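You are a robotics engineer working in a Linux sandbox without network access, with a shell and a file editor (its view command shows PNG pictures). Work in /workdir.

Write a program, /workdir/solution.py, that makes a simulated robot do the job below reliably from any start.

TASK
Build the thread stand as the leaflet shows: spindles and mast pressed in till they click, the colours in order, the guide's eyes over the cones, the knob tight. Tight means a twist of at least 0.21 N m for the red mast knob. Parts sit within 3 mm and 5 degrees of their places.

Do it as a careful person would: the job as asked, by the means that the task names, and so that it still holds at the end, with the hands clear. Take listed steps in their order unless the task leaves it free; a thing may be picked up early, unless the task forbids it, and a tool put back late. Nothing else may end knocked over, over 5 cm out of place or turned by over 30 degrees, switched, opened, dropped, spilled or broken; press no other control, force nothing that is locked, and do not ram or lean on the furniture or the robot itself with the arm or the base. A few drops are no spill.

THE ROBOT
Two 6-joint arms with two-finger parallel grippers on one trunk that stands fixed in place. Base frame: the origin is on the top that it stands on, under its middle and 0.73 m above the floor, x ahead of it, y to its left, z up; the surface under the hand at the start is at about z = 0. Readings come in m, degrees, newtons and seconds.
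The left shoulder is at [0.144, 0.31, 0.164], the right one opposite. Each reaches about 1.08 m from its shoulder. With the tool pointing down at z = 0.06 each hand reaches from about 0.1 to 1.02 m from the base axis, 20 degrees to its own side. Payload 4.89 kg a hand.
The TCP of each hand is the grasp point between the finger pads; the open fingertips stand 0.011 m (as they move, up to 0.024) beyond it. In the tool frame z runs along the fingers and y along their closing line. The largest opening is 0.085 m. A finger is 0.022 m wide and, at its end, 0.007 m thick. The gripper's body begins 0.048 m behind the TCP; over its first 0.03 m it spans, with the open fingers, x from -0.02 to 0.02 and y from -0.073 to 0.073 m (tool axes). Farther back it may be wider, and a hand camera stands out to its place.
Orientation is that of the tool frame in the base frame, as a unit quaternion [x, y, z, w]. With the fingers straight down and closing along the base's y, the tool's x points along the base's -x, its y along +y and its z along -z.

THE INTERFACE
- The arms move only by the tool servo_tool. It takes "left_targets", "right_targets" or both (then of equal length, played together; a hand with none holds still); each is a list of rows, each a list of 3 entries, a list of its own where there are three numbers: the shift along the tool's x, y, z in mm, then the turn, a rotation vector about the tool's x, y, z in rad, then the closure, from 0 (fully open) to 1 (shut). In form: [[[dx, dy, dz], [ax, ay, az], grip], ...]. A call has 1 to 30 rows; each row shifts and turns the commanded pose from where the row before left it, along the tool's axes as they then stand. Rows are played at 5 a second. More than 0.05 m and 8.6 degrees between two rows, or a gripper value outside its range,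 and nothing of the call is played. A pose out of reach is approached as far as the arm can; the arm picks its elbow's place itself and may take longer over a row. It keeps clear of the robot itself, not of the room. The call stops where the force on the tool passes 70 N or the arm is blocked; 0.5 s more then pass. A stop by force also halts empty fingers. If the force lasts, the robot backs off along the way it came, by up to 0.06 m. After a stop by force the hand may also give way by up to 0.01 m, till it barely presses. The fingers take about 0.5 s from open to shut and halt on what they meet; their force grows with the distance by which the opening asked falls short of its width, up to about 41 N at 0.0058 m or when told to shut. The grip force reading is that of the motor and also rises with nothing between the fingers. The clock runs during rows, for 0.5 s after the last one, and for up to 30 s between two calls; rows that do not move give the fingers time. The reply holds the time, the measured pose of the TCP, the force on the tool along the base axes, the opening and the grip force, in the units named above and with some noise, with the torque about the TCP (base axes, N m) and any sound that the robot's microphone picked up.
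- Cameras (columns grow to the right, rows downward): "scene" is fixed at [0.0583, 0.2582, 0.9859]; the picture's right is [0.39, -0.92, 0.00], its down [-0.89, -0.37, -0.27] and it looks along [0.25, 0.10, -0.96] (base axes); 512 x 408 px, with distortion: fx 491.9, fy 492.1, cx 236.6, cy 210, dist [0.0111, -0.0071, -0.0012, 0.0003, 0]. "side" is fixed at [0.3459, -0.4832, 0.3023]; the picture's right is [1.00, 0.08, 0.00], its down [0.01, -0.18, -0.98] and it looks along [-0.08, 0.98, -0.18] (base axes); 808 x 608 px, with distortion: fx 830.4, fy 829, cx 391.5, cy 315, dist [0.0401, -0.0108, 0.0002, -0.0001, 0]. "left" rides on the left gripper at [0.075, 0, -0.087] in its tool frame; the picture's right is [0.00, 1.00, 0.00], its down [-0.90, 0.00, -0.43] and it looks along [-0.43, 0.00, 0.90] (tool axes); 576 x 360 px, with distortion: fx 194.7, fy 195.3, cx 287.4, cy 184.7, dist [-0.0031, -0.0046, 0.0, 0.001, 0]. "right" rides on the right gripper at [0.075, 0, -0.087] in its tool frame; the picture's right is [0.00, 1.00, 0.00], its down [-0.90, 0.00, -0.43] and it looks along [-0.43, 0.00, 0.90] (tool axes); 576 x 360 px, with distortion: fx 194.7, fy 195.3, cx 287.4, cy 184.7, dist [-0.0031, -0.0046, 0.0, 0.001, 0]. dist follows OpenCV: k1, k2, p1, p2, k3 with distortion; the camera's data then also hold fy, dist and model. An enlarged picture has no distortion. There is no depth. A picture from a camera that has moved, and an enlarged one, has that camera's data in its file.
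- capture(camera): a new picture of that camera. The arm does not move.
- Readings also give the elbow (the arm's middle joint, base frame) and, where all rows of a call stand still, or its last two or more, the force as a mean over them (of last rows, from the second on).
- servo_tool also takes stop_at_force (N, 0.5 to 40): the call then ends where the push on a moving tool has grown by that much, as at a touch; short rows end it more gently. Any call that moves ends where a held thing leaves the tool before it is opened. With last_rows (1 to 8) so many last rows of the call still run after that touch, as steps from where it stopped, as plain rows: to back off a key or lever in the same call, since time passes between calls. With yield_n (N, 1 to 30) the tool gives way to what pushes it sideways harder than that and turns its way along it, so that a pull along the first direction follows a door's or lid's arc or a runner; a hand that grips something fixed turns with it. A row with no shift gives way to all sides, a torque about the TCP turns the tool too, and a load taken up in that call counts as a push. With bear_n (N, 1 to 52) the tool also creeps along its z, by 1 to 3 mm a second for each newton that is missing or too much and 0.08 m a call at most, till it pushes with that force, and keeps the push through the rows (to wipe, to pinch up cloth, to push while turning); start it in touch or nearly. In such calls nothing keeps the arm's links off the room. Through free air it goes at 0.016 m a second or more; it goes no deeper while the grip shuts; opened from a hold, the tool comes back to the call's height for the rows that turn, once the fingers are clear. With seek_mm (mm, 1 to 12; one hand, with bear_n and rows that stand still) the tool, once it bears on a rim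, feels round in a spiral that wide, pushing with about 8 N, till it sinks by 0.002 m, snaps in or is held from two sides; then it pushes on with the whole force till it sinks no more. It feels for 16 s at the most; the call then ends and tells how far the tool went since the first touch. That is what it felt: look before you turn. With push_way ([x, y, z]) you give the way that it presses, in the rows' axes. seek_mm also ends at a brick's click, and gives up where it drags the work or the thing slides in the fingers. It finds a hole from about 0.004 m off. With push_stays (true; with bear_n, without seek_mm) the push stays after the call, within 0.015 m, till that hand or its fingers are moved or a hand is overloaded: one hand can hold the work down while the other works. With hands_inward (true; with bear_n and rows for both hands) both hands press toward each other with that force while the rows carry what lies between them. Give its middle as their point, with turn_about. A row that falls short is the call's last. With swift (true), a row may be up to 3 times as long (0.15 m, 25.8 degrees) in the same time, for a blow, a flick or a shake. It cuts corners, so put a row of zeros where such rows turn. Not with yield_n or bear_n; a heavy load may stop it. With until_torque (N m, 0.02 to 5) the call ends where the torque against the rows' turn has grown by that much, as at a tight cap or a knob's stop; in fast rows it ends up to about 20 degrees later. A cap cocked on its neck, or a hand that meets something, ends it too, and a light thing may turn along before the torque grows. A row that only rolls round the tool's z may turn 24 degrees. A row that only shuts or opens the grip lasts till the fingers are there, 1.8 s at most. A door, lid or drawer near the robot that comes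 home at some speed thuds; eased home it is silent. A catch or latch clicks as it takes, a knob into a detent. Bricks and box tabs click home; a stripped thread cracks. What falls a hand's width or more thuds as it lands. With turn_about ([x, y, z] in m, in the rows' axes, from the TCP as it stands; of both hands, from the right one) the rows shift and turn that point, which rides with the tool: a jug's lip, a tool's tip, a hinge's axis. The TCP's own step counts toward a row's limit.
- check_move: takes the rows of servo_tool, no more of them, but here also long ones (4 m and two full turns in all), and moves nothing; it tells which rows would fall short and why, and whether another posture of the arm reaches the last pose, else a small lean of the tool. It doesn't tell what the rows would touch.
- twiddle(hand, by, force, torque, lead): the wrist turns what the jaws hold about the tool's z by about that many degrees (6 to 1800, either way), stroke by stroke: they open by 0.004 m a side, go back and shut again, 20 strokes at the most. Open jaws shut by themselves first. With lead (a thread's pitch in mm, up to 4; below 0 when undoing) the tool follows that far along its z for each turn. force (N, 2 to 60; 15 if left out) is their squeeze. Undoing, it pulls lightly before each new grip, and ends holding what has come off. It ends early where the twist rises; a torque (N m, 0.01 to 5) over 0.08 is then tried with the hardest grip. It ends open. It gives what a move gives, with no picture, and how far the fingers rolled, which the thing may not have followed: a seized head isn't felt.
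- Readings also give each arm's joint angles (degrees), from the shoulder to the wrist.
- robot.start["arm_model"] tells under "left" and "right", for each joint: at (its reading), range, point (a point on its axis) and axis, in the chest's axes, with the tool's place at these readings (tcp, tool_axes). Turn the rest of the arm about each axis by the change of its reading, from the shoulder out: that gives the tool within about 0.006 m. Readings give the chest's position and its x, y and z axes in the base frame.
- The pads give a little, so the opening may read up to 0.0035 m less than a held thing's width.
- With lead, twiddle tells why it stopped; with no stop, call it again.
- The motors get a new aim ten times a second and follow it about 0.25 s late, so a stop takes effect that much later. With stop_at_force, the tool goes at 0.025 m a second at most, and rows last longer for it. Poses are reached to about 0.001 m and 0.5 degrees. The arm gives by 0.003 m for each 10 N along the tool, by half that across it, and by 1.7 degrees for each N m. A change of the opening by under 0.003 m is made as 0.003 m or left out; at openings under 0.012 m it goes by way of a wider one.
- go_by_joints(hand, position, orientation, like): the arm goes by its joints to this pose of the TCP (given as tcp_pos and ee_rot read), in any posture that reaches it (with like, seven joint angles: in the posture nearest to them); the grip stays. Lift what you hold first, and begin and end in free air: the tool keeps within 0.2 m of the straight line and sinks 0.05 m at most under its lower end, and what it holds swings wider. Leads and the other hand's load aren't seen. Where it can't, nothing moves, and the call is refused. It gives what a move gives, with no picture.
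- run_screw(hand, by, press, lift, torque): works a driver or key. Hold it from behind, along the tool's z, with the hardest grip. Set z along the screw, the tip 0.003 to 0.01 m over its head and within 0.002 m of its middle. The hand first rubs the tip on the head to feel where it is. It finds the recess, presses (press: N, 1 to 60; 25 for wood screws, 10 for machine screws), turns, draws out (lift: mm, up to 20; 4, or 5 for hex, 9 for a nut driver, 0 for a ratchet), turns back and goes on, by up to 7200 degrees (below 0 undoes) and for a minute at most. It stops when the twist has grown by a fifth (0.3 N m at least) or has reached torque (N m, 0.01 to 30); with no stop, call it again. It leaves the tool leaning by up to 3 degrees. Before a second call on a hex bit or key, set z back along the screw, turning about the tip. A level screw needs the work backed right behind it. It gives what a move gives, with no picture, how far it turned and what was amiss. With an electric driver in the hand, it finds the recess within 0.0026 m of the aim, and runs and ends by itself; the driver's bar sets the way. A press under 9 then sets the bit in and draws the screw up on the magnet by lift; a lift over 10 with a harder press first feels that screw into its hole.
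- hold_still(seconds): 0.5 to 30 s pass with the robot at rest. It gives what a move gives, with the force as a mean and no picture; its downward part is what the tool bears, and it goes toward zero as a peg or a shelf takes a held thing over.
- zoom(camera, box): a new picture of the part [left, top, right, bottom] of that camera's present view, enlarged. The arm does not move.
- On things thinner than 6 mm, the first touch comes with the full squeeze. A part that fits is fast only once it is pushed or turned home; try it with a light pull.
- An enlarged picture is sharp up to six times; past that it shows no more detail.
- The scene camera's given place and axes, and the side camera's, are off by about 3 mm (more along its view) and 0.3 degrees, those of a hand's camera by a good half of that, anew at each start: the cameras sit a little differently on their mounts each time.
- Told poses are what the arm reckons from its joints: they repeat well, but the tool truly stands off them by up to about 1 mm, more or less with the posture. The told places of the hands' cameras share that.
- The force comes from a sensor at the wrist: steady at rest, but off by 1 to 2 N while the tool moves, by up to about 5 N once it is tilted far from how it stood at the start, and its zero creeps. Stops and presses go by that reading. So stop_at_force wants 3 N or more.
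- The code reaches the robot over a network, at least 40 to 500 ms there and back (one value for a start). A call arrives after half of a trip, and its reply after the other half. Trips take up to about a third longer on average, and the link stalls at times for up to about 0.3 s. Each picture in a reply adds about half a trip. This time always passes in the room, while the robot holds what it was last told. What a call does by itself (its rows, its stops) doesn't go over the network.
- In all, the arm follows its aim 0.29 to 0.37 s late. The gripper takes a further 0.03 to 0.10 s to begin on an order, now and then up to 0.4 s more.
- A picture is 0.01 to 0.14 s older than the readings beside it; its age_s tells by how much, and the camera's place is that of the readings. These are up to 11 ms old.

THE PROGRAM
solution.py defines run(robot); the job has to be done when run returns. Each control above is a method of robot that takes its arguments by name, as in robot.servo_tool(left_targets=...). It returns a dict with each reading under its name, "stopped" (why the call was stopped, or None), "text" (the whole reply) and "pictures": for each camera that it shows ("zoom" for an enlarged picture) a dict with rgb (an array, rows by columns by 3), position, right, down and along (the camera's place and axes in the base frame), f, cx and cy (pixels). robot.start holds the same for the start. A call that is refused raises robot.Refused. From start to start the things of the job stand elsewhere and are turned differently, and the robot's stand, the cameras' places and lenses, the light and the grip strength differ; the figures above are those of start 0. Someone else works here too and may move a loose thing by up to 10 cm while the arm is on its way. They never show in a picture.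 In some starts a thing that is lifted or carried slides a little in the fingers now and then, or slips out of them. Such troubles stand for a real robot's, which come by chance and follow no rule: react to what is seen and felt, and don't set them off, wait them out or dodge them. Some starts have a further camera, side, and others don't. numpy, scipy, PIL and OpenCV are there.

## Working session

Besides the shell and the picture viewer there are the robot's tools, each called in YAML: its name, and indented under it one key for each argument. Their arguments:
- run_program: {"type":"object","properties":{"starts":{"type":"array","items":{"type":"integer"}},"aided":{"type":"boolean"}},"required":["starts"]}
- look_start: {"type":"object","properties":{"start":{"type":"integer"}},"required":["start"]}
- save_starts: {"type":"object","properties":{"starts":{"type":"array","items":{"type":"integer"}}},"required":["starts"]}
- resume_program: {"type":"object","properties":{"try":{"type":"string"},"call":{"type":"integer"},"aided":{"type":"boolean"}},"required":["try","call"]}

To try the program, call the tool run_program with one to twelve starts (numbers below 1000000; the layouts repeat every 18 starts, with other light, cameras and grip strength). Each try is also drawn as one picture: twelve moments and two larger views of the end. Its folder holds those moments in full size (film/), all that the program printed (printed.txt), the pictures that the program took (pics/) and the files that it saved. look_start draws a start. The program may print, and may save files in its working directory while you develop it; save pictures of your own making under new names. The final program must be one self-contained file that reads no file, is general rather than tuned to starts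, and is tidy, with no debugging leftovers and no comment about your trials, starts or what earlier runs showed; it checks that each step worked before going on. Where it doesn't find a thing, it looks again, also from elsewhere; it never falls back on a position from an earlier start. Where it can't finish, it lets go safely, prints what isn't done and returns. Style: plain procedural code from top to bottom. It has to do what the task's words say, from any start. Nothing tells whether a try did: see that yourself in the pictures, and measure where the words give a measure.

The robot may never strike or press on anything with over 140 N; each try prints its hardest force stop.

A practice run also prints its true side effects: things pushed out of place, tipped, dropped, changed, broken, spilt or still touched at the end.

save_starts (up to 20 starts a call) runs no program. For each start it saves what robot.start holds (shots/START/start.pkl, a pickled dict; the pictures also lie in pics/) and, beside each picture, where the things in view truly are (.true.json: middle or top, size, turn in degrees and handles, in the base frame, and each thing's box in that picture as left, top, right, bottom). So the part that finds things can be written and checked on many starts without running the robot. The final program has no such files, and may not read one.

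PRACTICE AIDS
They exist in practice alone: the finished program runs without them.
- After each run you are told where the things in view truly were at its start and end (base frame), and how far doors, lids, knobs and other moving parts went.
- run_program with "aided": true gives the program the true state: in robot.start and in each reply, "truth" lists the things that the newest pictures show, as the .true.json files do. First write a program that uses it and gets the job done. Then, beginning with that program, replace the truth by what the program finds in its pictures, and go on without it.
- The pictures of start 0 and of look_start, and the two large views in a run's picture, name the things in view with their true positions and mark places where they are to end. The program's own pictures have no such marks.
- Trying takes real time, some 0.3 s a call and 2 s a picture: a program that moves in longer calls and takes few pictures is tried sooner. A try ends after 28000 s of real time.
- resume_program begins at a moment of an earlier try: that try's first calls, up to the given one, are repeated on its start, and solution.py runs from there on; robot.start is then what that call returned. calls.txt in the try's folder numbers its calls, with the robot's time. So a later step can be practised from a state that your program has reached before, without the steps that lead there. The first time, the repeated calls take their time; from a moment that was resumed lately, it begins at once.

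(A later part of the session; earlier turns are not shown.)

```bash
cd /workdir && cat src/70_grips.py
```

```text
# ---------------------------------------------------------------- choosing grips
# Per kind, in mm: how low on it the fingertips reach, its width there and its top; then, in degrees, the turn that
# leaves it the same, the leans at which it comes to rest, and the lean at which it is laid down (from there the
# guide tips back upright). A grip is the tool's pose in the part's frame.

GRIPS = {
    "spindle": dict(floor=58, width=10, top=90, same=15, rests=(0, 90), laid=90),
    "holder": dict(floor=6.5, width=33, top=36, same=15, rests=(0, 114, 180), laid=114),
    "cone": dict(floor=66, width=43, top=108, same=15, rests=(0, 93.9), laid=93.9),
    "mast": dict(floor=172, width=14, top=228, same=90, rests=(0, 90), laid=90),
    "guide": dict(floor=3, width=25, top=18, same=360, rests=(0, 172), laid=65),
    "knob": dict(floor=4, width=30, top=20, same=15, rests=(0, 35, 90, 180), laid=90),
}
TILTS = (0, 15, 30, -15, 45, -30, 60, -45)
LIFT, HOVER = 0.04, 0.035      # how far a part is lifted to be free, and how high it is brought over a seat's rim
REACH_DOWN = 0.005             # how much lower than planned the fingers may go on a part that lies


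def lies(T):
    return lean_of(T) > 50 * DEG


def upturned(T):
    return lean_of(T) > 145 * DEG


def width_of(name):
    """How wide a part is between the fingers; a holder that stands on its head is taken by its brim."""
    return (56 if name in HOLDERS and upturned(THINGS[name]["T"]) else GRIPS[kind_of(name)]["width"]) * MM


def grip_of(name, yaw, tilt, lying=False):
    """The grip that is turned about the part's axis and tilted off it, the camera's side rising."""
    sine, cosine = abs(np.sin(tilt * DEG)), np.cos(tilt * DEG)
    depth = 4 + 8 * sine
    if lying:      # the fingertips stay off what it lies on
        depth = min(depth, (width_of(name) / MM / 2 - 3.5 - 11 * abs(cosine)) / sine)
    point = Z * (GRIPS[kind_of(name)]["floor"] + depth * cosine + 11 * sine) * MM
    return facing(point, yaw * DEG, tilt * DEG) @ pose(Z * (depth * MM - fingertip(width_of(name))))


def open_for(name):
    return width_of(name) + 18 * MM


def backed(name, T, more=0.0):
    """The tool's pose drawn back from a grip till the fingers are well clear of the part."""
    g = GRIPS[kind_of(name)]
    return T @ pose(-Z * ((g["top"] - g["floor"] + 22) * MM + more))


def room_along(scene, *poses):
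    path = straight(scene["hand"], *poses, step=0.025)
    return -1.0 if path is None else clearance(scene, path).min()


def room_cost(room):
    return np.inf if room < 2.5 * MM else max(0.016 - room, 0) ** 2 / 0.008 ** 2


def grip_cost(scene, name, T, rise):
    """The cost of the tightness for open fingers that come to or leave T, and for closed ones up to rise above it."""
    scene = dict(scene, opening=open_for(name), load=None)
    room = room_along(scene, backed(name, T), T) if T[2, 2] < 0 else 0
    if room > 0:
        room = min(room, room_along(dict(scene, opening=width_of(name)), T, shifted(T, Z * rise)))
    return room_cost(room)


def ready_pose(hand, name, T):
    """Where the hand waits before it goes in to the grip at T: drawn back to cruising height if there is room."""
    scene, near = setting(hand, alone=True, opening=open_for(name)), backed(name, T)
    poses = [backed(name, T, more) for more in np.linspace(max(cruise() + 0.03 - near[2, 3], 0), 0, 4)]
    return next((A for A in poses if room_along(scene, A, near) > 0.008), near)


def roll_cost(hand, T, q):
    return np.abs(solve_joints(hand, T) - q)[3:].sum() / 20


def bad_luck(name, hand, T):
    """The cost of a grip for being like those that did not work on this part."""
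    return sum(1 + 4 * (angle_between(T, tried) < 40 * DEG) for what, which, tried in STATE["mishaps"]
               if (what, which) == (name, hand) and distance(T, tried) < 0.04)


def yaws_for(name):
    return (90, 270) if name == "guide" else range(0, 360, GRIPS[kind_of(name)]["same"])


def can_take(name):
    """Whether there is room for any grip on a part where it stands."""
    scenes = [setting(hand, [name], alone=True) for hand in HANDS]
    return any(grip_cost(scene, name, THINGS[name]["T"] @ grip_of(name, yaw, tilt), LIFT) < 2
               for tilt in TILTS for scene in scenes for yaw in yaws_for(name))


def stances(name, start, goal):
    """How a part may be held on its way between two poses, as (cost, tilt, how far below its usual grip)."""
    g = GRIPS[kind_of(name)]
    if lies(goal) and upturned(start):
        return [(i / 4, tilt, max(g["floor"] + 22 * abs(np.sin(tilt * DEG)) + 3 - g["top"], 0) * MM)
                for i, tilt in enumerate((150, -120, 135, -135, 120, -150, 165))]
    if lies(goal):
        lows = np.arange(0, g["floor"] * (1 if kind_of(name) in RODS else 0.5), 25) * MM
        return [(abs(abs(tilt) - 90) / 30, tilt, low) for tilt in (90, -90, 65, -65, 115, -115, 45, 135) for low in lows]
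    if lies(start):
        return [(abs(abs(tilt) - 50) / 30 + 0.3 * (tilt < 0), tilt, 0) for tilt in (45, 60, 30, 75, -45, -30, -60)]
    return [(abs(tilt) / 30 + 0.3 * (tilt < 0), tilt, 0) for tilt in TILTS]


def ways_to_carry(name, start, seat):
    """Yields ways (hand, grip, goal) to take a part at start and to lower it into a seat, the best first."""
    same, ways = GRIPS[kind_of(name)]["same"], []
    tiers = [(toll + 0.7 * (hand != STATE["busy"]), hand, tilt, low)
             for hand in HANDS for toll, tilt, low in stances(name, start, seat_pose(seat))]
    if name == "knob" and seat["on"]:      # it is screwed on about the tool's axis, which needs room all around
        tiers = [(toll + sum(min(grip_cost(setting(hand, [name], alone=True), name, seat_pose(seat) @ grip_of(name, yaw, 0), 0), 3)
                             for yaw in range(0, 360, 45)), hand, 0, 0) for toll, hand, tilt, _ in tiers if tilt == 0]
    for toll, hand, tilt, low in sorted(tiers):
        while ways and ways[0][0] < toll:
            yield ways.pop(0)[1:]
        scene, at_goal = setting(hand, [name], alone=True), {}
        for yaw in yaws_for(name):
            grip = shifted(grip_of(name, yaw, tilt, lies(start)), -Z * low)
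            cost, options = toll + grip_cost(scene, name, start @ grip, LIFT) + bad_luck(name, hand, start @ grip), []
            for extra in range(0, 360, same) if cost < np.inf else ():
                goal, key = seat_pose(seat) @ spin(extra), (yaw + extra) % 360
                if key not in at_goal:
                    at_goal[key] = grip_cost(scene, name, goal @ grip, seat["depth"] + HOVER)
                if at_goal[key] < np.inf:
                    effort = (roll_cost(hand, start @ grip, joints(hand))
                              + roll_cost(hand, goal @ grip, solve_joints(hand, start @ grip)))
                    options.append((cost + at_goal[key] + effort, hand, grip, goal))
            ways += sorted(options, key=lambda way: way[0])[:1]
        ways.sort(key=lambda way: way[0])
    yield from (way[1:] for way in ways)


def choose_way(name, seat):
    """The best hand and grip with which the whole trip to a seat can be made; None if there is none."""
    for hand, grip, goal in islice(ways_to_carry(name, THINGS[name]["T"], seat), 12):
        taking, giving = THINGS[name]["T"] @ grip, goal @ grip
        ready, lifted = ready_pose(hand, name, taking), shifted(taking, Z * LIFT)
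        hover = shifted(giving, Z * (seat["depth"] + HOVER))
        make_way(hand, [ready, taking, hover, giving])
        laden = setting(hand, [name], opening=width_of(name), load=(kind_of(name), inverse(grip)))
        paths = [path_to(setting(hand, opening=open_for(name)), tool_pose(hand), ready),
                 straight(hand, ready, taking, lifted), path_to(laden, lifted, hover), straight(hand, hover, giving)]
        log("  way", name, hand, f"tilt {180 - lean_of(grip) / DEG:.0f}", [p is not None for p in paths])  #D
        if all(path is not None for path in paths) and in_reach(hand, paths):
            return hand, grip
    return None


def laid_pose(name):
    """A part's pose when it is laid on the table with its middle over the origin."""
    s = shape_of(name)
    R, middle = row_frames(np.array([[0, 0, 0, 0, GRIPS[kind_of(name)]["laid"] * DEG]]), s["points"] - middle_of(s))
    return pose(middle[0], R[0]) @ pose(-middle_of(s))


def table_seat(T):
    return dict(on=None, T=T, depth=0.0)


def free_seats(name, laid):
    """Places where a part can be stood or laid for a while: holes of the rack, or the roomiest spots among the parts."""
    if kind_of(name) in RODS and not laid:
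        return [seat for seat in rack_seats(name) if not sitter(seat)]
    rests = [spin(yaw) for yaw in (range(0, 360, 90) if name == "guide" else (0,))]
    if laid:
        rests = [spin(yaw) @ laid_pose(name) for yaw in range(0, 360, 30)]
    spots = [(x, y, 0) for x in np.arange(0.1, 0.55, 0.035) for y in np.arange(-0.1, ROOM["wall"] - 0.1, 0.035)
             if cv2.pointPolygonTest(ROOM["area"], (x, y), True) > 0.02]
    blocks, corners, places = blocks_around(name) + SHAPES["robot"]["blocks"], corners_of(shape_of(name)), []
    for spot, rest in product(spots, rests):
        T = pose(spot, THINGS["base"]["T"][:3, :3]) @ rest
        room = block_gaps(apply(T, corners), blocks).min()
        if room > 0.02 and distance(T, THINGS[name]["T"]) > 0.02:
            places.append((distance(T, THINGS["base"]["T"]) - 8 * min(room, 0.07), T))
    return [table_seat(T) for _, T in sorted(places, key=lambda place: place[0])[:150]]
```

```bash
cd /workdir && cat src/80_handling.py src/85_fastening.py src/90_job.py
```

```text
# ---------------------------------------------------------------- taking a part

def reach_for(hand, name, grip):
    """Brings the open fingers around a part, looking at it on the way."""
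    planned = THINGS[name]["T"]

    def target():
        return spun_like(THINGS[name]["T"], planned, 1 if GRIPS[kind_of(name)]["same"] < 90 else 360) @ grip

    STATE["opening"][hand] = open_for(name)
    travel(hand, ready_pose(hand, name, target()))
    look_around(hand)
    if distance(tool_pose(hand), backed(name, target())) > 0.015:
        confirm(hand, name)
        slide(hand, backed(name, target()))
    confirm(hand, name)
    if distance(THINGS[name]["T"], planned) > 0.007:
        raise Trouble(f"the {name} has moved")
    settle(hand, backed(name, target()))
    if slide(hand, target(), 0.005, stop_at_force=5)["stopped"]:
        STATE["mishaps"].append((name, hand, target()))
        settle(hand, backed(name, tool_pose(hand), 0.01))
        raise Trouble(f"the fingers met something on the way to the {name}")
    settle(hand, target())
    if lies(planned):      # the fingers go down as far as they can, to get past its middle
        slide(hand, shifted(target(), -Z * REACH_DOWN), 0.001, stop_at_force=3)


def pick(hand, name, grip):
    """Takes a part and lifts it free."""
    reach_for(hand, name, grip)
    width = width_of(name)
    STATE["opening"][hand] = set_fingers(hand, 0)[hand + "_width"]
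    if abs(STATE["opening"][hand] - width) > 4 * MM:
        set_fingers(hand, open_for(name))
        STATE["mishaps"].append((name, hand, tool_pose(hand)))
        settle(hand, backed(name, tool_pose(hand)))
        lose(name)
        raise Trouble(f"the fingers did not close on the {name} as they should")
    inside = inverse(tool_pose(hand)) @ THINGS[name]["T"]
    inside[1, 3] -= apply(inside, pinch_point(name))[1]
    STATE["held"][hand] = dict(name=name, grip=inside, taken=inside, width=width)
    note(name, THINGS[name]["T"])
    slide(hand, shifted(tool_pose(hand), Z * LIFT), 0.01)


def pinch_point(name):
    return Z * (GRIPS[kind_of(name)]["floor"] + 8) * MM


def measure_grip(hand):
    """Finds how the part sits in the fingers: as it did, or slid and swung between the pads."""
    load, tool = STATE["held"][hand], tool_pose(hand)
    name, T = load["name"], tool @ load["taken"]
    if lies(T):
        return
    view = take_close(hand, corners_of(moved(shape_of(name), T)), 0.02)
    options = dict(axes=np.stack([np.cross(tool[:3, 1], T[:3, 2]), tool[:3, 1], T[:3, 2]], 1), pivot=pinch_point(name))
    sway = 0.15 if kind_of(name) == "spindle" else 1      # a spindle's mirroring shaft shows little of its lean
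    twirl = 8 if name == "knob" else 0.1                  # the pads turn the knob till its lobes suit them
    share, sights, found = best_fit(name, [T], view, (1.5, 0.5, 1, 0.1, sway, twirl), **options)
    snap("grip", name, view, T, found, share, sights)  #D
    pinch, steps = pose(apply(T, pinch_point(name)), tool[:3, :3]), np.arange(-6, 7) * int(sway)
    guesses = [shifted(pinch @ pose(X * aside * MM, turn(Y, swing * DEG)) @ inverse(pinch) @ T, -Z * down * MM)
               for aside, swing, down in product(set(steps[::2] * 1.5), set(steps * 3), range(-9, 31, 2))]
    guesses = likeliest(shape_of(name), guesses, view, 8)
    slid = best_fit(name, guesses, view, (4 * sway, 0.5, 4, 0.1, 4 * sway, twirl), **options)
    snap("slid", name, view, T, slid[2], *slid[:2])  #D
    if slid[0] > max(share + 0.12, 0.65):
        share, sights, found = slid
        load["taken"] = inverse(tool) @ found
        log("  accept", np.round(twist_between(T, found) / np.repeat([MM, DEG], 3)).astype(int).tolist())  #D
    if share > 0.45:
        load["grip"] = inverse(tool) @ found
    log_held(hand)  #D


def likeliest(s, guesses, view, count):
    """The guesses at a shape's pose whose edges fall most nearly on edges of the picture."""
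    T = guesses[len(guesses) // 2]
    points, tangents = edges_of(moved(s, T), view["camera"][:3, 3])
    shown = ~hidden(points, view["camera"][:3, 3], moved(s, T)["solids"])
    points, tangents = apply(inverse(T), points[shown]), tangents[shown] @ T[:3, :3]
    slope = ((view["gx"] + 1j * view["gy"]) ** 2).sum(2)
    slope /= np.abs(slope) + 6 * view["grain"] ** 2
    field = cv2.GaussianBlur(np.dstack([slope.real, slope.imag]), (0, 0), 0.8 * MM * view["f"] / distance(T, view["camera"]))

    def score(A):
        pixels, normals, _ = edge_pixels(view, apply(A, points), tangents @ A[:3, :3].T)
        return (sample(field, pixels[:, None])[:, 0] @ [1, 1j] * (normals @ [1, -1j]) ** 2).real.mean()

    return sorted(guesses, key=score, reverse=True)[:count]


# ---------------------------------------------------------------- setting a part into its seat

SEATED = (1.5, 1.5, 1, 1, 1, 2)


def carry_over(hand, seat):
    """Takes the held part to above a seat; returns the seat as spun to suit the arm, or None if there is no way."""
    load = STATE["held"][hand]
    name, grip, rise = load["name"], inverse(load["grip"]), seat["depth"] + HOVER
    scene, options = setting(hand, alone=True), []
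    for extra in range(0, 360, GRIPS[kind_of(name)]["same"]):
        T = seat_pose(seat) @ spin(extra) @ grip
        cost = grip_cost(scene, name, shifted(T, Z * REACH_DOWN * lies(seat["T"])), rise)
        if cost < np.inf and (name != "knob" or not seat["on"] or lean_of(T) > 174 * DEG):
            options.append((cost + roll_cost(hand, T, joints(hand)), extra, T))
    for _, extra, T in sorted(options, key=lambda option: option[0])[:6]:
        make_way(hand, [T, shifted(T, Z * rise)])
        paths = [path_to(setting(hand), tool_pose(hand), shifted(T, Z * rise)), straight(hand, shifted(T, Z * rise), T)]
        if paths[0] is not None and in_reach(hand, paths):
            follow(hand, paths[0], shifted(T, Z * rise))
            return dict(seat, T=seat["T"] @ spin(extra))
    return None


def tool_over(hand, seat, height):
    """The tool's pose that holds its part at this height over a seat."""
    return shifted(seat_pose(seat), Z * height) @ inverse(STATE["held"][hand]["grip"])


def height_over(hand, seat):
    return (tool_pose(hand) @ STATE["held"][hand]["grip"] - seat_pose(seat))[2, 3]


def lower(hand, seat, force):
    """Lowers the held part till it meets this force, slowly at the rim and at the bottom; tells whether it did."""
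    heights = [height_over(hand, seat)]
    while len(heights) < 2 or heights[-1] > -4 * MM:
        heights.append(heights[-1] - (2 if min(abs(heights[-1] - seat["depth"]), heights[-1]) < 8 * MM else 5) * MM)
    reply = play(hand, [shifted(aimed(hand), Z * (height - heights[0])) for height in heights[1:]], stop_at_force=force)
    log("  lowered to", round(height_over(hand, seat) / MM, 1))  #D
    return bool(reply["stopped"])


def push_down(hand, force, shifts):
    """Presses straight down with a steady force while the tool goes through these shifts."""
    play(hand, [shifted(aimed(hand), shift) for shift in shifts], bear_n=force, push_way=(-tool_pose(hand)[2, :3]).tolist())


def force_on(hand):
    return np.array(STATE["reading"][hand + "_ft_force"])


def feel_for_hole(hand, seat, radius):
    """Rubs the held part round in a small spiral, pressing lightly, till it sinks or is held from the side."""
    first, rest, out = height_over(hand, seat), force_on(hand), np.sqrt(np.linspace(0, 1, 61))
    spiral = radius * out[:, None] * np.stack([np.cos(8 * np.pi * out), np.sin(8 * np.pi * out), 0 * out], 1)
    for steps in np.diff(np.vstack([spiral, spiral[-1] / 2, spiral[0]]), axis=0).reshape(-1, 2, 3):
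        push_down(hand, 4, np.cumsum(steps, 0))
        if height_over(hand, seat) < first - 2 * MM or np.linalg.norm((force_on(hand) - rest)[:2]) > 7:
            break
    log("  felt to", round(height_over(hand, seat) / MM, 1))  #D


def sight_mast(hand):
    """Looks past the held part at the mast's tip, which tells its place better than the base far below does."""
    here, T = tool_pose(hand), THINGS["base"]["T"]
    for aside in (0.03, -0.03):
        if room_along(setting(hand), here, here @ pose(Y * aside)) > 0.004:
            settle(hand, here @ pose(Y * aside))
            break
    whole = assembly("base")
    tip = (whole["points"][:, 2] > 0.17) & (np.linalg.norm(whole["points"][:, :2] - [0, MAST_Y * MM], axis=1) < 0.02)
    tip = shape(whole["points"][tip], whole["tangents"][tip], solids=whole["solids"])
    view, around = take_close(hand, apply(T, tip["points"])), solids_around(*family("base"))
    found = fit(tip, T, [view], (2, 2, 0.3, 0.01, 0.01, 0.01), (2, 1.2, 0.8, 0.6), around)
    share, sights = agreement(tip, found, [view], around)
    snap("tip", "base", view, T, found, share, sights)  #D
    if share > 0.6 and sights > 0.4:
        note("base", found)


def insert(hand, seat):
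    """Lines the held part up with a seat by sight and lowers it to the bottom."""
    name = STATE["held"][hand]["name"]
    look_around(hand)
    measure_grip(hand)
    if seat["on"]:
        confirm(hand, seat["on"])
        if name in ("guide", "knob"):
            sight_mast(hand)
            settle(hand, tool_over(hand, seat, seat["depth"] + HOVER))
        settle(hand, tool_over(hand, seat, seat["depth"] + 6 * MM))
        if name not in ("guide", "knob"):
            confirm(hand, seat["on"])
        measure_grip(hand)
    settle(hand, tool_over(hand, seat, seat["depth"] + 3 * MM))
    touched, entered = lower(hand, seat, 4), max(seat["depth"] / 3, 3 * MM)
    for force, radius in ((8, 2.6 * MM), (14, 4.5 * MM)) if touched and seat["on"] else ():
        if height_over(hand, seat) > entered:
            feel_for_hole(hand, seat, radius)
        if height_over(hand, seat) > 3.5 * MM:
            lower(hand, seat, force)
    if not touched or (seat["on"] and height_over(hand, seat) > entered):
        settle(hand, shifted(tool_pose(hand), Z * (seat["depth"] + HOVER - height_over(hand, seat))))
        raise Trouble(f"the {name} did not go in")


def let_go(hand, seat):
    """Opens the fingers, draws them back and checks that the part is in its seat."""
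    name = STATE["held"].pop(hand)["name"]
    set_fingers(hand, open_for(name))
    note(name, seat_pose(seat), seat["on"])
    settle(hand, backed(name, tool_pose(hand), 0.01))
    if seat["on"]:
        confirm(hand, seat["on"])
    T = locate(hand, name, seat_pose(seat), SEATED)
    if not clicked() and (T is None or distance(T, seat_pose(seat)) > 3.5 * MM):
        lose(name)
        raise Trouble(f"the {name} does not sit where it was put")
    if not seat["on"]:
        note(name, T)


def move(name, seat):
    """Takes a part, unless a hand has it already, and lowers it into a seat; returns the seat as spun, or None."""
    if not hand_with(name):
        way = choose_way(name, seat)
        while way and way[0] not in STATE["calibrated"]:
            calibrate_closely(way[0])
            way = choose_way(name, seat)
        if way is None:
            return None
        pick(way[0], name, way[1])
        measure_grip(way[0])
    spun = carry_over(hand_with(name), seat)
    if spun:
        insert(hand_with(name), spun)
    return spun


def foreseen(steps, work):
    """What work() gives in the room as it will be after these steps."""
    now = dict(THINGS)
    for names, seat in steps:
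        for name in [name for name in names if THINGS[name]["on"] != "base"][:1]:
            THINGS[name] = dict(T=seat_pose(seat), on="base", lost=False)
    result = work()
    THINGS.update(now)
    return result


def leads_on(name, seat, then, steps):
    """Whether, after these steps, a part can be taken from a seat to the seat then; some have to stand up first."""
    if name in ("knob", "guide") and lies(seat["T"]):
        then = table_seat(levelled(seat["T"]))
    return foreseen([*steps, ([name], seat)], lambda: next(ways_to_carry(name, seat_pose(seat), then), None))


def relay_seats(name, then, steps=()):
    """Yields some free places that lead on to the seat then; a part is turned by a quarter at most on the way there."""
    T = THINGS[name]["T"]
    for laid in [False] * int(not upturned(T)) + [True] * int(lies(T)):
        yield from islice((seat for seat in free_seats(name, laid) if not then or leads_on(name, seat, then, steps)), 8)


def can_bring(name, seat):
    """Whether there is a grip that takes a part to a seat; one that lies may be set down another way round first."""
    T = THINGS[name]["T"]
    return bool(next(ways_to_carry(name, T, seat), None)
                or lies(T) and next(ways_to_carry(name, T, table_seat(T)), None) and next(relay_seats(name, seat), None))


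def set_aside(name, then=None, steps=()):
    """Sets a part down in a free place."""
    spun = next(filter(None, (move(name, seat) for seat in relay_seats(name, then, steps))), None)
    if spun is None:
        raise Trouble(f"there is no way to move the {name}")
    let_go(hand_with(name), spun)


def bring(name, seat):
    """Lowers a part into its seat, by way of free places where one grip does not serve both ends."""
    for relays_left in (2, 1, 0):
        spun = move(name, seat)
        if spun:
            return spun
        if relays_left:
            set_aside(name, seat)
    raise Trouble(f"there is no way to bring the {name} to its seat")


# ---------------------------------------------------------------- pressing home and tightening

KNOB_TIGHT = make_seat("base", (0, MAST_Y, 234))


def clicked():
    return any(word in STATE["heard"] for word in ("snap", "click"))


def over_top(name, heading, tilt):
    """The tool's pose in which the shut fingers' lowest edge touches the middle of a part's top."""
    top = apply(THINGS[name]["T"], Z * GRIPS[kind_of(name)]["top"] * MM)
    return facing(top, heading * DEG, tilt * DEG) @ pose((0.01 * np.sign(tilt), 0, -fingertip(0)))


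def press_home(name):
    """Presses on a part's top with shut fingers, ever harder, till it clicks."""
    options = []
    for hand in HANDS:
        scene = setting(hand, [name], alone=True, opening=0.0)
        for heading, tilt in product(range(0, 360, 20), (0, 15, 30, -15)):
            T = over_top(name, heading, tilt)
            cost = room_cost(room_along(scene, shifted(T, Z * 0.025), shifted(T, -Z * 0.004)))
            if cost < np.inf:
                cost += abs(tilt) / 15 + 1.5 * (hand != STATE["busy"]) + roll_cost(hand, T, joints(hand))
                options.append((cost, hand, heading, tilt))
    if not options:
        raise Trouble(f"there is no way to press on the {name}")
    _, hand, heading, tilt = min(options)
    make_way(hand, [over_top(name, heading, tilt)])
    if hand not in STATE["calibrated"]:
        calibrate_closely(hand)
    travel(hand, shifted(over_top(name, heading, tilt), Z * 0.025))
    confirm(hand, "base")
    set_fingers(hand, 0)
    T = over_top(name, heading, tilt)
    settle(hand, shifted(T, Z * 0.006))
    touched = slide(hand, shifted(T, -Z * 0.004), 0.002, stop_at_force=4)["stopped"]
    for force in (15, 25, 35, 45, 52):
        if touched and not clicked() and tool_pose(hand)[2, 3] > T[2, 3] - 0.004:
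            push_down(hand, force, np.zeros((6, 3)))
    settle(hand, shifted(T, Z * 0.03))
    if not touched:
        lose(name)
    if not clicked():
        raise Trouble(f"the {name} did not click")


def twist_on(hand):
    """Grips the knob, rolls it slowly on and opens; tells whether it resisted with the torque of a tight knob."""
    set_fingers(hand, 0)
    reply = play(hand, [aimed(hand) @ spin(1.5 * (i + 1)) for i in range(30)], until_torque=0.3)
    set_fingers(hand, open_for("knob"))
    log("  twist", reply[hand + "_wrist_torque"], reply["stopped"])  #D
    return "torque grew" in (reply["stopped"] or "")


def tighten(seat):
    """Screws the knob down on the guide; seat is where it sits when it is tight."""
    hand = hand_with("knob")
    if hand:
        note("knob", tool_pose(hand) @ STATE["held"].pop(hand)["grip"], "base")
    else:
        hand, grip, _ = next(ways_to_carry("knob", THINGS["knob"]["T"], seat), (None, None, None))
        if hand is None:
            raise Trouble("there is no way to the knob")
        make_way(hand, [THINGS["knob"]["T"] @ grip])
        reach_for(hand, "knob", grip)
    STATE["opening"][hand] = open_for("knob")
    call("twiddle", hand=hand, by=360, force=15, torque=0.28, lead=1.0)
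    high = pose([*THINGS["knob"]["T"][:2, 3], seat_pose(seat)[2, 3] + 6 * MM])      # the fingertips stay off the guide
    settle(hand, spun_like(high @ grip_of("knob", 0, 0), tool_pose(hand), 1))
    for _ in range(6):
        reply = call("twiddle", hand=hand, by=1800, force=15, torque=0.28, lead=1.0)
        tight = "torque asked" in reply["text"] and twist_on(hand)
        if tight or reply[hand + "_width"] < 0.03:
            break
    set_fingers(hand, open_for("knob"))
    settle(hand, backed("knob", tool_pose(hand), 0.01))
    note("knob", seat_pose(seat), "base")
    confirm(hand, "base")
    if locate(hand, "knob", seat_pose(seat), SEATED) is None:
        lose("knob")
        raise Trouble("the knob is not down on the guide")
    if not tight:
        raise Trouble("the knob is not tight")


# ---------------------------------------------------------------- the job

def list_steps():
    """The leaflet's steps as (parts that may be used, seat); the sockets far from the left arm are filled first."""
    def socket(i):
        return apply(THINGS["base"]["T"], np.array([SOCKET_X[i], SOCKET_Y, 0]) * MM)

    order = sorted(range(3), key=lambda i: -np.linalg.norm(socket(i) - STATE["arm"]["left"]["foot"]))
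    return ([(SPINDLES, make_seat("base", (SOCKET_X[i], SOCKET_Y, 16), 34)) for i in order]
            + [(HOLDERS, make_seat("base", (SOCKET_X[i], SOCKET_Y, 34), 106)) for i in order]
            + [((CONES[i],), make_seat("base", (SOCKET_X[i], SOCKET_Y, 38), 106)) for i in order]
            + [(("mast",), make_seat("base", (0, MAST_Y, 16), 42)),
               (("guide",), make_seat("base", (0, MAST_Y, 216), 244)),
               (("knob",), make_seat("base", (0, MAST_Y, 240), 244))])


def next_part(names, seat):
    """Of like parts, the one that is in the seat or in a hand already, else the free one that is easiest to bring."""
    free = [name for name in names if THINGS[name]["on"] != "base"]
    begun = [name for name in names if hand_with(name) or name == sitter(seat)]
    if begun or len(free) < 2:
        return (begun + free + list(names))[0]
    free.sort(key=lambda name: -distance(THINGS[name]["T"], pose(STATE["arm"]["left"]["foot"])) - lies(THINGS[name]["T"]))
    return next((name for name in free if can_bring(name, seat)), free[0])


def save_from_blocking(steps):
    """Sets aside each later part that the growing stand would put out of the hands' reach."""
    for i, ((name, *others), seat) in enumerate(steps):
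        if i and not others and not foreseen(steps[:i], lambda: can_take(name)) and can_take(name):
            set_aside(name, seat, steps[:i])


def do_step(steps):
    names, seat = steps[0]
    find_lost({name: [seat, KNOB_TIGHT] if name == "knob" else [seat] for name in names})
    name = next_part(names, seat)
    log("== step", name)  #D
    if THINGS[name]["on"] != "base":
        STATE["heard"] = ""
        spun = bring(name, seat)
        hand = hand_with(name)
        if kind_of(name) in RODS and not clicked():
            slide(hand, shifted(tool_pose(hand), -Z * 0.007), 0.0015, stop_at_force=15)
        if name != "knob":
            let_go(hand, spun)
    if kind_of(name) in RODS and not clicked():
        press_home(name)
    if name == "knob":
        tighten(KNOB_TIGHT)


def persist(work, *arguments, attempts=7):
    """Does a piece of work, beginning it anew after a trouble; tells whether it got done."""
    for _ in range(attempts):
        try:
            work(*arguments)
            return True
        except (Trouble, STATE["robot"].Refused) as trouble:
            print(trouble)
            log("!! trouble", trouble)  #D
    return False


def put_down(hand):
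    """Lowers what a hand holds till it rests on whatever is below, and lets go."""
    name, height = STATE["held"][hand]["name"], lowest_point(setting(hand), joints(hand))
    slide(hand, shifted(tool_pose(hand), -Z * (height + 3 * MM)), 0.005, stop_at_force=4)
    note(name, tool_pose(hand) @ STATE["held"].pop(hand)["grip"])
    set_fingers(hand, open_for(name))
    settle(hand, backed(name, tool_pose(hand)))


def withdraw():
    """Sets down what a hand still holds and raises both hands clear."""
    for hand in list(STATE["held"]):
        if not any(thing["lost"] for thing in THINGS.values()):
            persist(set_aside, STATE["held"][hand]["name"], attempts=1)
        if hand in STATE["held"]:
            put_down(hand)
    for hand in HANDS:
        path = way_out(setting(hand), joints(hand), 0.07)[1]
        if len(path) > 1:
            follow(hand, path, forward(hand, path[-1])[0][0])


def run(robot):
    dev_begin(robot)  #D
    STATE.update(robot=robot, reading=robot.start, opening={hand: 0.085 for hand in HANDS})
    read_arm_model(robot.start)
    read_cameras(robot.start)
    if not persist(survey, robot.start, attempts=1):
        return print("Not done: the parts were not all found, so nothing is built.")
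    steps = list_steps()
    while steps:
        persist(save_from_blocking, steps, attempts=2)
        if not persist(do_step, steps):
            break
        steps.pop(0)
    persist(withdraw, attempts=2)
    print("Not done: " + ", ".join(kind_of(names[0]) for names, _ in steps) if steps else "The thread stand is built.")
```

```bash
cd /workdir && cat src/45_things.py src/50_paths.py; cat fk.sh dev/ly.py
```

```text
# ---------------------------------------------------------------- what is known of the room and the things

CONES = ("pink cone", "cream cone", "teal cone")          # in the order of the sockets
SPINDLES = ("spindle 1", "spindle 2", "spindle 3")
HOLDERS = ("holder 1", "holder 2", "holder 3")
RODS = ("spindle", "mast")
BYSTANDERS = ("drum", "roll", "leaflet 1", "leaflet 2")
ON_TABLE = ("base", *BYSTANDERS, "rack", "guide", *CONES, *HOLDERS, "knob")
THINGS = {}       # name -> its pose T, the thing that it sits on, and whether it is lost from view
ROOM = dict(wall=None, back=0.68, cameras=[], area=None)      # y of the left wall, x of the back wall


class Trouble(Exception):
    """A step did not work out as planned."""


def other(hand):
    return HANDS[hand == "left"]


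def kind_of(name):
    return next(word for word in name.split() if word in SHAPES)


def shape_of(name):
    return SHAPES[kind_of(name)]


def placed_shape(name):
    return moved(shape_of(name), THINGS[name]["T"])


def note(name, T, on=None):
    """Notes where a thing is; what sits on it goes along."""
    for child in family(name)[1:]:
        note(child, T @ inverse(THINGS[name]["T"]) @ THINGS[child]["T"], name)
    THINGS[name] = dict(T=T, on=on, lost=False)


def family(name):
    return [name] + [child for child, thing in THINGS.items() if thing["on"] == name]


def assembly(name):
    """The shape of a thing together with what sits on it."""
    return join(shape_of(name), *[moved(placed_shape(child), inverse(THINGS[name]["T"])) for child in family(name)[1:]])


def lose(name):
    for member in family(name):
        THINGS[member] = dict(THINGS[member], lost=True, on=None if member == name else name)


def hand_with(name):
    return next((hand for hand, load in STATE["held"].items() if load["name"] == name), None)


def make_seat(on, place, rim=0.0):
    """A place (mm) on another thing or on the table, and the height at which a part begins to go into it."""
    return dict(on=on, T=pose(np.array(place) * MM), depth=max(rim - place[2], 0) * MM)


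def seat_pose(seat):
    return THINGS[seat["on"]]["T"] @ seat["T"] if seat["on"] else seat["T"]


def sitter(seat):
    """The name of the thing in a seat, if there is one."""
    return next((name for name in standing() if THINGS[name]["on"] == seat["on"]
                 and distance(THINGS[name]["T"], seat_pose(seat)) < 3.5 * MM), None)


def rack_seats(name):
    """The holes of the rack that this part fits."""
    holes = {"spindle": RACK_X[:3], "mast": RACK_X[3:]}.get(kind_of(name), ())
    return [make_seat("rack", (x, 0, 10), 34) for x in holes if "rack" in standing()]


def standing(skip=()):
    """The names of the things whose places are known and that are in no hand."""
    return [name for name, thing in THINGS.items() if name not in skip and not hand_with(name) and not thing["lost"]]


def blocks_around(*skip):
    return [block for name in standing(skip) for block in placed_shape(name)["blocks"]]


def solids_around(*skip):
    """What may hide a thing: the other things, what the hands hold, and the robot's fixed body."""
    shapes = [placed_shape(name) for name in standing(skip)] + [SHAPES["robot"]]
    shapes += [moved(shape_of(load["name"]), tool_pose(hand) @ load["grip"])
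               for hand, load in STATE["held"].items() if load["name"] not in skip]
    return [solid for s in shapes for solid in s["solids"]]


def corners_of(s):
    return surface_balls(s)[:, :3]


def has_place(name, T, gap=-0.006):
    """Whether a thing could be at T with this gap to the others."""
    s = moved(shape_of(name), T)
    points = np.vstack([corners_of(s)] + [frame[:3, 3] for frame, _, _ in s["blocks"]])
    return (block_gaps(points, blocks_around(*family(name)) + SHAPES["robot"]["blocks"]).min() > gap
            and ROOM["wall"] + 0.01 - points[:, 1].max() > gap)


# ---------------------------------------------------------------- clearance and paths

RANDOM = np.random.default_rng(0)


def cruise():
    """Hands and loads travel above this height: over everything low, and over the mast while its place is unknown."""
    return 0.125 if "mast" in standing() or hand_with("mast") else 0.26


def load_of(hand):
    load = STATE["held"].get(hand)
    return load and (kind_of(load["name"]), load["grip"])


def setting(hand, skip=(), alone=False, **changes):
    """Everything that a clearance check needs; alone leaves out the other arm."""
    o = other(hand)
    centres, radii, _ = body_balls(o, joints(o), STATE["opening"][o], load_of(o))
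    room = [(pose(Y * (ROOM["wall"] + 0.997)), np.array([3, 1, 3.0]), False),
            (pose(X * (ROOM["back"] + 1)), np.array([1, 3, 3.0]), False)]
    room += [(pose(p), np.full(3, 0.06), True) for p in ROOM["cameras"]] + SHAPES["plate"]["blocks"]
    return dict(dict(hand=hand, opening=STATE["opening"][hand], load=load_of(hand), blocks=room + blocks_around(*skip),
                     neighbour=None if alone else (centres, radii), lowest=-1), **changes)


def clearance(scene, q):
    """For each row of joint angles, the least room to spare around the arm, its gripper and its load."""
    centres, radii, link = body_balls(scene["hand"], q, scene["opening"], scene["load"])
    heights, hand = centres[..., 2] - radii, link >= 7
    wide = radii + np.select([link == 8, link == 7], [0.002, 0.026], 0.014)     # the robot keeps this far from itself
    berth = np.where((link >= 1) & (link <= 5), STATE["berth"], 0)              # extra room once an arm has touched
    rooms = [(block_gaps(centres, scene["blocks"]) - radii - berth).min(1),
             (heights * np.where(radii < 0.007, 4, 1)).min(1),                  # fingertips may come near the table
             np.where(heights[:, hand].min(1) < scene["lowest"], -1, 1),
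             (block_gaps(centres[:, link >= 2], SHAPES["posts"]["blocks"]) - wide[link >= 2]).min(1),
             ball_gaps(centres[:, link >= 5], wide[link >= 5], centres[:, link <= 1], radii[link <= 1]),
             ball_gaps(centres[:, hand], wide[hand], centres[:, link == 3], radii[link == 3])]
    if scene["neighbour"] is not None:
        rooms.append(ball_gaps(centres, wide, *scene["neighbour"]))
    return np.min(rooms, 0)


def lowest_point(scene, q):
    centres, radii, link = body_balls(scene["hand"], q, scene["opening"], scene["load"])
    return (centres[..., 2] - radii)[:, link >= 7].min()


def straight(hand, *poses, step=0.012):
    """Joint angles along straight lines through tool poses; None if a piece is out of reach."""
    path = [solve_joints(hand, poses[0])]
    for A, B in zip(poses, poses[1:]):
        n = 1 + int(max(distance(A, B) / step, angle_between(A, B) * 0.15 / step))
        path += [solve_joints(hand, between(A, B, (i + 1) / n)) for i in range(n)]
    if any(q is None for q in path) or np.abs(np.diff(path, axis=0)).max(initial=0) > 25 * DEG:
        return None


def sweep(q0, q1):
    """Joint angles from q0 to q1 in steps of about a centimetre at the hand."""
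    n = 1 + int(np.linalg.norm((q1 - q0) * [0.7, 0.7, 0.6, 0.4, 0.4, 0.12]) / 0.014)
    return np.linspace(q0, q1, n + 1)


def is_clear(scene, path, margin):
    return all(clearance(scene, piece).min() >= margin for piece in (path[len(path) // 8::6], path) if len(piece))


def way_out(scene, q, margin):
    """A short way from q up to cruising height and this much room; it never comes nearer to things than it starts."""
    hand, room, T = scene["hand"], clearance(scene, q)[0], forward(scene["hand"], q)[0][0]

    def lack(room_there, q_there):
        return max(margin - room_there, 0) + 0.06 * max(cruise() - lowest_point(scene, q_there), 0)

    best = lack(room, q), room, np.array([q])
    outward = unit((T[:3, 3] - STATE["arm"][hand]["foot"]) * [1, 1, 0])
    for far in (0.02, 0.04, 0.07, 0.1, 0.13, 0.17):
        for way in (Z, -T[:3, 2], unit(Z + outward), outward, unit(Z - Y), unit(Z - X), unit(Z - outward)):
            path = straight(hand, T, shifted(T, far * way)) if best[0] > 0 else None
            rooms = clearance(scene, path) if path is not None else [-1]
            if min(rooms) >= min(room, 0.006) - MM and lack(rooms[-1], path[-1]) < max(best[0] - MM, 1e-6):
                best = lack(rooms[-1], path[-1]), rooms[-1], path
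    return best[1:]


def search_path(scene, q0, q1, margin):
    """Grows a tree from each end till the two meet, then cuts the corners."""
    limits = safe_limits(scene["hand"])
    low = np.maximum(np.minimum(q0, q1) - 0.7, limits[:, 0])
    high = np.minimum(np.maximum(q0, q1) + 0.7, limits[:, 1])
    trees = [[[q0]], [[q1]]]
    for attempt in range(300):
        goal, branches = RANDOM.uniform(low, high), [None, None]
        for side in (attempt % 2, 1 - attempt % 2):
            branch = min(trees[side], key=lambda b: np.linalg.norm((b[-1] - goal) * [1, 1, 1, 0.6, 0.6, 0.2]))
            steps = sweep(branch[-1], goal)[::2]
            blocked = np.flatnonzero(clearance(scene, steps) < margin)
            if len(blocked) and blocked[0] < 4:
                break
            goal = steps[blocked[0] - 2] if len(blocked) else goal
            branches[side] = branch + [goal]
            trees[side].append(branches[side])
        if None not in branches and np.allclose(branches[0][-1], branches[1][-1]):
            corners = branches[0] + branches[1][-2::-1]
            path = np.vstack([sweep(a, b) for a, b in zip(corners, corners[1:])])
            for _ in range(25):
                i, j = np.sort(RANDOM.integers(len(path), size=2))
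                if is_clear(scene, sweep(path[i], path[j]), margin):
                    path = np.vstack([path[:i], sweep(path[i], path[j]), path[j + 1:]])
            return path
    return None


def plan_path(scene, q0, q1):
    """Joint angles along a clear way: straight if it can be, else over the things, else around them."""
    hand = scene["hand"]
    T0, T1 = forward(hand, [q0, q1])[0]
    direct = straight(hand, T0, T1) if distance(T0, T1) < 0.15 else None
    ends = clearance(scene, [q0, q1]).min()
    if direct is not None and is_clear(scene, direct, np.clip(ends - 2 * MM, min(ends, 3 * MM) - 1e-4, 0.015)):
        return direct
    for wish in (0.02, 0.008):
        (room0, first), (room1, last) = way_out(scene, q0, wish), way_out(scene, q1, wish)
        margin = min(room0, room1, wish) - MM
        if margin < 0:
            return None
        a, b = first[-1], last[-1]
        above = dict(scene, lowest=min(cruise(), lowest_point(scene, [a, b])) - 0.005)
        ends = forward(hand, [a, b])[0]
        ways = [[a, b]]
        for height in np.arange(min(ends[:, 2, 3]) + 0.04, 0.56, 0.05):
            for bulge in (0, 0.08):
                raised = [solve_joints(hand, shifted(T, Z * max(height - T[2, 3], 0) + bulge * unit(
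                    (T[:3, 3] - STATE["arm"][hand]["foot"]) * [1, 1, 0]))) for T in ends]
                if raised[0] is not None and raised[1] is not None:
                    ways.append([a, *raised, b])
        paths = (np.vstack([sweep(u, v) for u, v in zip(way, way[1:])]) for way in ways)
        path = next((p for p in paths if is_clear(above, p, margin)), None)
        if path is None:
            path = search_path(above, a, b, margin)
        if path is not None:
            return np.vstack([first, path, last[::-1]])
    return None


# ---------------------------------------------------------------- moving

def call(control, **arguments):
    reply = getattr(STATE["robot"], control)(**arguments)
    if "t" in reply:
        STATE["reading"] = reply
    STATE["heard"] += " ".join(row for row in reply["text"].splitlines() if row.startswith("heard"))
    log_call(control, arguments, reply)  #D
    return reply


def rows_along(hand, poses, start):
    closure = 1.0 if hand in STATE["held"] else float(np.clip(1 - STATE["opening"][hand] / 0.085, 0, 1))
    steps = [inverse(A) @ B for A, B in zip([start] + list(poses), poses)]
    return [[(step[:3, 3] / MM).tolist(), rotvec(step[:3, :3]).tolist(), closure] for step in steps]


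def in_reach(hand, paths):
    """Whether the robot itself agrees that the arm can go along these paths, one after the other."""
    counts = [min(len(path), 2 + int(18 * len(path) / sum(map(len, paths)))) for path in paths]
    stops = np.vstack([path[np.linspace(0, len(path) - 1, n + 1).astype(int)[1:]] for path, n in zip(paths, counts)])
    try:
        rows = rows_along(hand, list(forward(hand, stops)[0]), tool_pose(hand))
        return "fall short" not in call("check_move", **{hand + "_targets": rows})["text"]
    except STATE["robot"].Refused:
        return True


def aimed(hand):
    """Where the motors aim: near the last goal, unless the tool stands well off that."""
    T = tool_pose(hand)
    aim = STATE["aim"].get(hand, T)
    return between(aim, T, 0.3) if distance(aim, T) < 1.2 * MM and angle_between(aim, T) < DEG else T


def play(hand, poses, **options):
    """Sends the tool through poses, one a row; returns the last reply."""
    rows = rows_along(hand, poses, aimed(hand))
    STATE["aim"][hand], leaning = poses[-1], "leant on" in STATE["reading"].get("text", "")
    for first in range(0, len(rows), 30):
        reply = call("servo_tool", **{hand + "_targets": rows[first:first + 30]}, **options)
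        load = STATE["held"].get(hand)
        if load and ("left the tool" in (reply["stopped"] or "") or reply[hand + "_width"] < 0.4 * load["width"]):
            THINGS[load["name"]] = dict(T=tool_pose(hand) @ load["grip"], on=None, lost=True)
            del STATE["held"][hand]
            raise Trouble(f"the {load['name']} is not between the fingers")
        if "leant on" in reply["text"] and not leaning:
            STATE["berth"] += 0.01
            reply = dict(reply, stopped="the arm touched something")
        if reply["stopped"]:
            break
    return reply


def follow(hand, path, goal):
    """Plays a path of joint angles, easing in and out."""
    T = forward(hand, path)[0]
    turns = Rotation.from_matrix(T[:-1, :3, :3].transpose(0, 2, 1) @ T[1:, :3, :3]).magnitude()
    cost = np.maximum.reduce([np.linalg.norm(np.diff(T[:, :3, 3], axis=0), axis=1) / 0.036, turns / (7.5 * DEG),
                              np.abs(np.diff(path, axis=0)).max(1) / (10 * DEG)])
    marks = np.r_[0, np.cumsum(cost + 1e-9)]
    weights = np.r_[0.35, 0.7, np.ones(int(np.ceil(max(marks[-1] - 2.1, 0)))), 0.7, 0.35]
    stops = np.cumsum(weights) / weights.sum() * marks[-1]
    poses = list(forward(hand, np.stack([np.interp(stops, marks, angle) for angle in path.T], 1))[0])
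    reply = play(hand, poses[:-1] + [goal])
    if reply["stopped"] or distance(tool_pose(hand), goal) > 0.012:
        raise Trouble(f"the {hand} arm did not get through ({reply['stopped']})")


def path_to(scene, start, goal):
    q0, q1 = solve_joints(scene["hand"], start), solve_joints(scene["hand"], goal)
    return None if q1 is None else plan_path(scene, joints(scene["hand"]) if q0 is None else q0, q1)


def travel(hand, goal):
    """Takes the tool to a pose along a clear way."""
    path = path_to(setting(hand), tool_pose(hand), goal)
    if path is None:
        raise Trouble(f"no clear way for the {hand} arm")
    follow(hand, path, goal)


def slide(hand, goal, step=0.02, **options):
    """Takes the tool straight to a pose, in rows of at most this length."""
    start = aimed(hand)
    n = 1 + int(max(distance(start, goal) / step, angle_between(start, goal) / (5 * DEG)))
    return play(hand, [between(start, goal, (i + 1) / n) for i in range(n)], **options)


def settle(hand, goal):
    """Slides to a pose through free air and corrects what is left of the way."""
    for near in (0.5, 1.2, 1.2):
        if distance(tool_pose(hand), goal) < near * MM and angle_between(tool_pose(hand), goal) < near * DEG:
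            break
        if slide(hand, goal)["stopped"]:
            raise Trouble(f"the {hand} arm was stopped")


def set_fingers(hand, opening):
    STATE["opening"][hand] = opening
    return play(hand, [aimed(hand)])


def facing(position, heading, tilt=0):
    """A tool pose with the fingers down, the camera toward this heading, and the fingertips swung toward it."""
    return pose(position, turn(Z, heading + np.pi) @ turn(Y, tilt) @ np.diag([-1.0, 1, -1]))


def make_way(hand, poses):
    """Parks the other arm well away from where this one is to work."""
    STATE["busy"], idle, scene = hand, other(hand), setting(other(hand))
    angles = [q for T in poses for q in [solve_joints(hand, T)] if q is not None]
    centres, radii, _ = body_balls(hand, angles, 0.085, load_of(hand))

    def gap(q):
        return ball_gaps(centres, radii, *body_balls(idle, q, scene["opening"], scene["load"])[:2]).min()

    if gap(joints(idle)) > 0.08:
        return
    places = []
    for heading, out, height in product(np.arange(-75, 76, 15) * DEG, (0.3, 0.42), (0.38, 0.5, 0.64)):
        T = facing(STATE["arm"][idle]["foot"] + [out * np.cos(heading), out * np.sin(heading), 0], heading + np.pi)
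        T[2, 3] = height
        q = solve_joints(idle, T)
        if q is not None and abs(T[1, 3]) < 0.52 and clearance(scene, q)[0] > 0.02:
            places.append((min(gap(q), 0.2) - 0.01 * np.abs(q - joints(idle)).sum(), T))
    for _, T in sorted(places, key=lambda place: -place[0])[:4]:
        path = path_to(scene, tool_pose(idle), T)
        if path is not None:
            return follow(idle, path, T)
#!/bin/bash
export OMP_NUM_THREADS=1 OPENBLAS_NUM_THREADS=1; cd /workdir
(timeout 560 python dev/fake.py 0 1 2 3 4 5 6 7 8 > /tmp/f1.txt 2>&1 &  timeout 560 python dev/fake.py 9 10 11 12 13 14 15 16 17 > /tmp/f2.txt 2>&1; wait); cat /tmp/f1.txt /tmp/f2.txt | cut -c1-${1:-300}
# offline: share of random lying poses that can be brought directly
exec(open('/workdir/dev/fake.py').read())
import os
rng=np.random.default_rng(int(sys.argv[2]) if len(sys.argv)>2 else 0); name=sys.argv[1].replace('_',' ')
LEAN=float(os.environ.get('LEAN',0))
def REST(name):
    if not LEAN: return laid_pose(name)
    s=shape_of(name); R,m=row_frames(np.array([[0,0,0,0,LEAN*DEG]]),s['points']-middle_of(s)); return pose(m[0],R[0])@pose(-middle_of(s))
def lay_down(name):
    s=shape_of(name); c=corners_of(s); lean=dict(cone=93.9,holder=112).get(kind_of(name),90)
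    for _ in range(500):
        a,b=THINGS[name]['T'][:3,3],THINGS['base']['T'][:3,3]; p=a+(b-a)*rng.uniform(0,1)**2+rng.normal(size=3)*.05
        for z in (0,.0161,.0341):
            T=pose(p*[1,1,0]+Z*z)@spin(rng.uniform(0,360))@REST(name)
            if has_place(name,T,0.0) and (z==0 or block_gaps(p*[1,1,0]+Z*(z-.003),blocks_around(name))<0): return T
res=[]
for l in range(int(sys.argv[3]) if len(sys.argv)>3 else 0,18,int(sys.argv[4]) if len(sys.argv)>4 else 1):
    st=setup(l); r=Fake(st); STATE.update(robot=r,calibrated=set(HANDS),mishaps=[]); STATE['aim'].clear(); survey(st); OUT.clear(); t0=time.time()
    steps=list_steps(); i=[name in s[0] for s in steps].index(True)
    T=None
    for names,seat in steps[:i]:
        n=[n for n in names if THINGS[n]['on']!='base'][0]; THINGS[n]=dict(T=seat_pose(seat),on='base',lost=False)
    T=lay_down(name)
    if T is None: continue
    note(name,T)
    pk=next(ways_to_carry(name,T,dict(on=None,T=T,depth=0)),None) is not None
    try: bring(name,steps[i][1]); ok='ok'
    except Trouble as t: ok=str(t)
    res.append(ok=='ok'); _print(l,np.round(apply(T,middle_of(shape_of(name)))[:3],2),'P' if pk else '-',ok[:22],' '.join(OUT),f'{time.time()-t0:.0f}s',flush=True)
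_print(name,sum(res),len(res))
```

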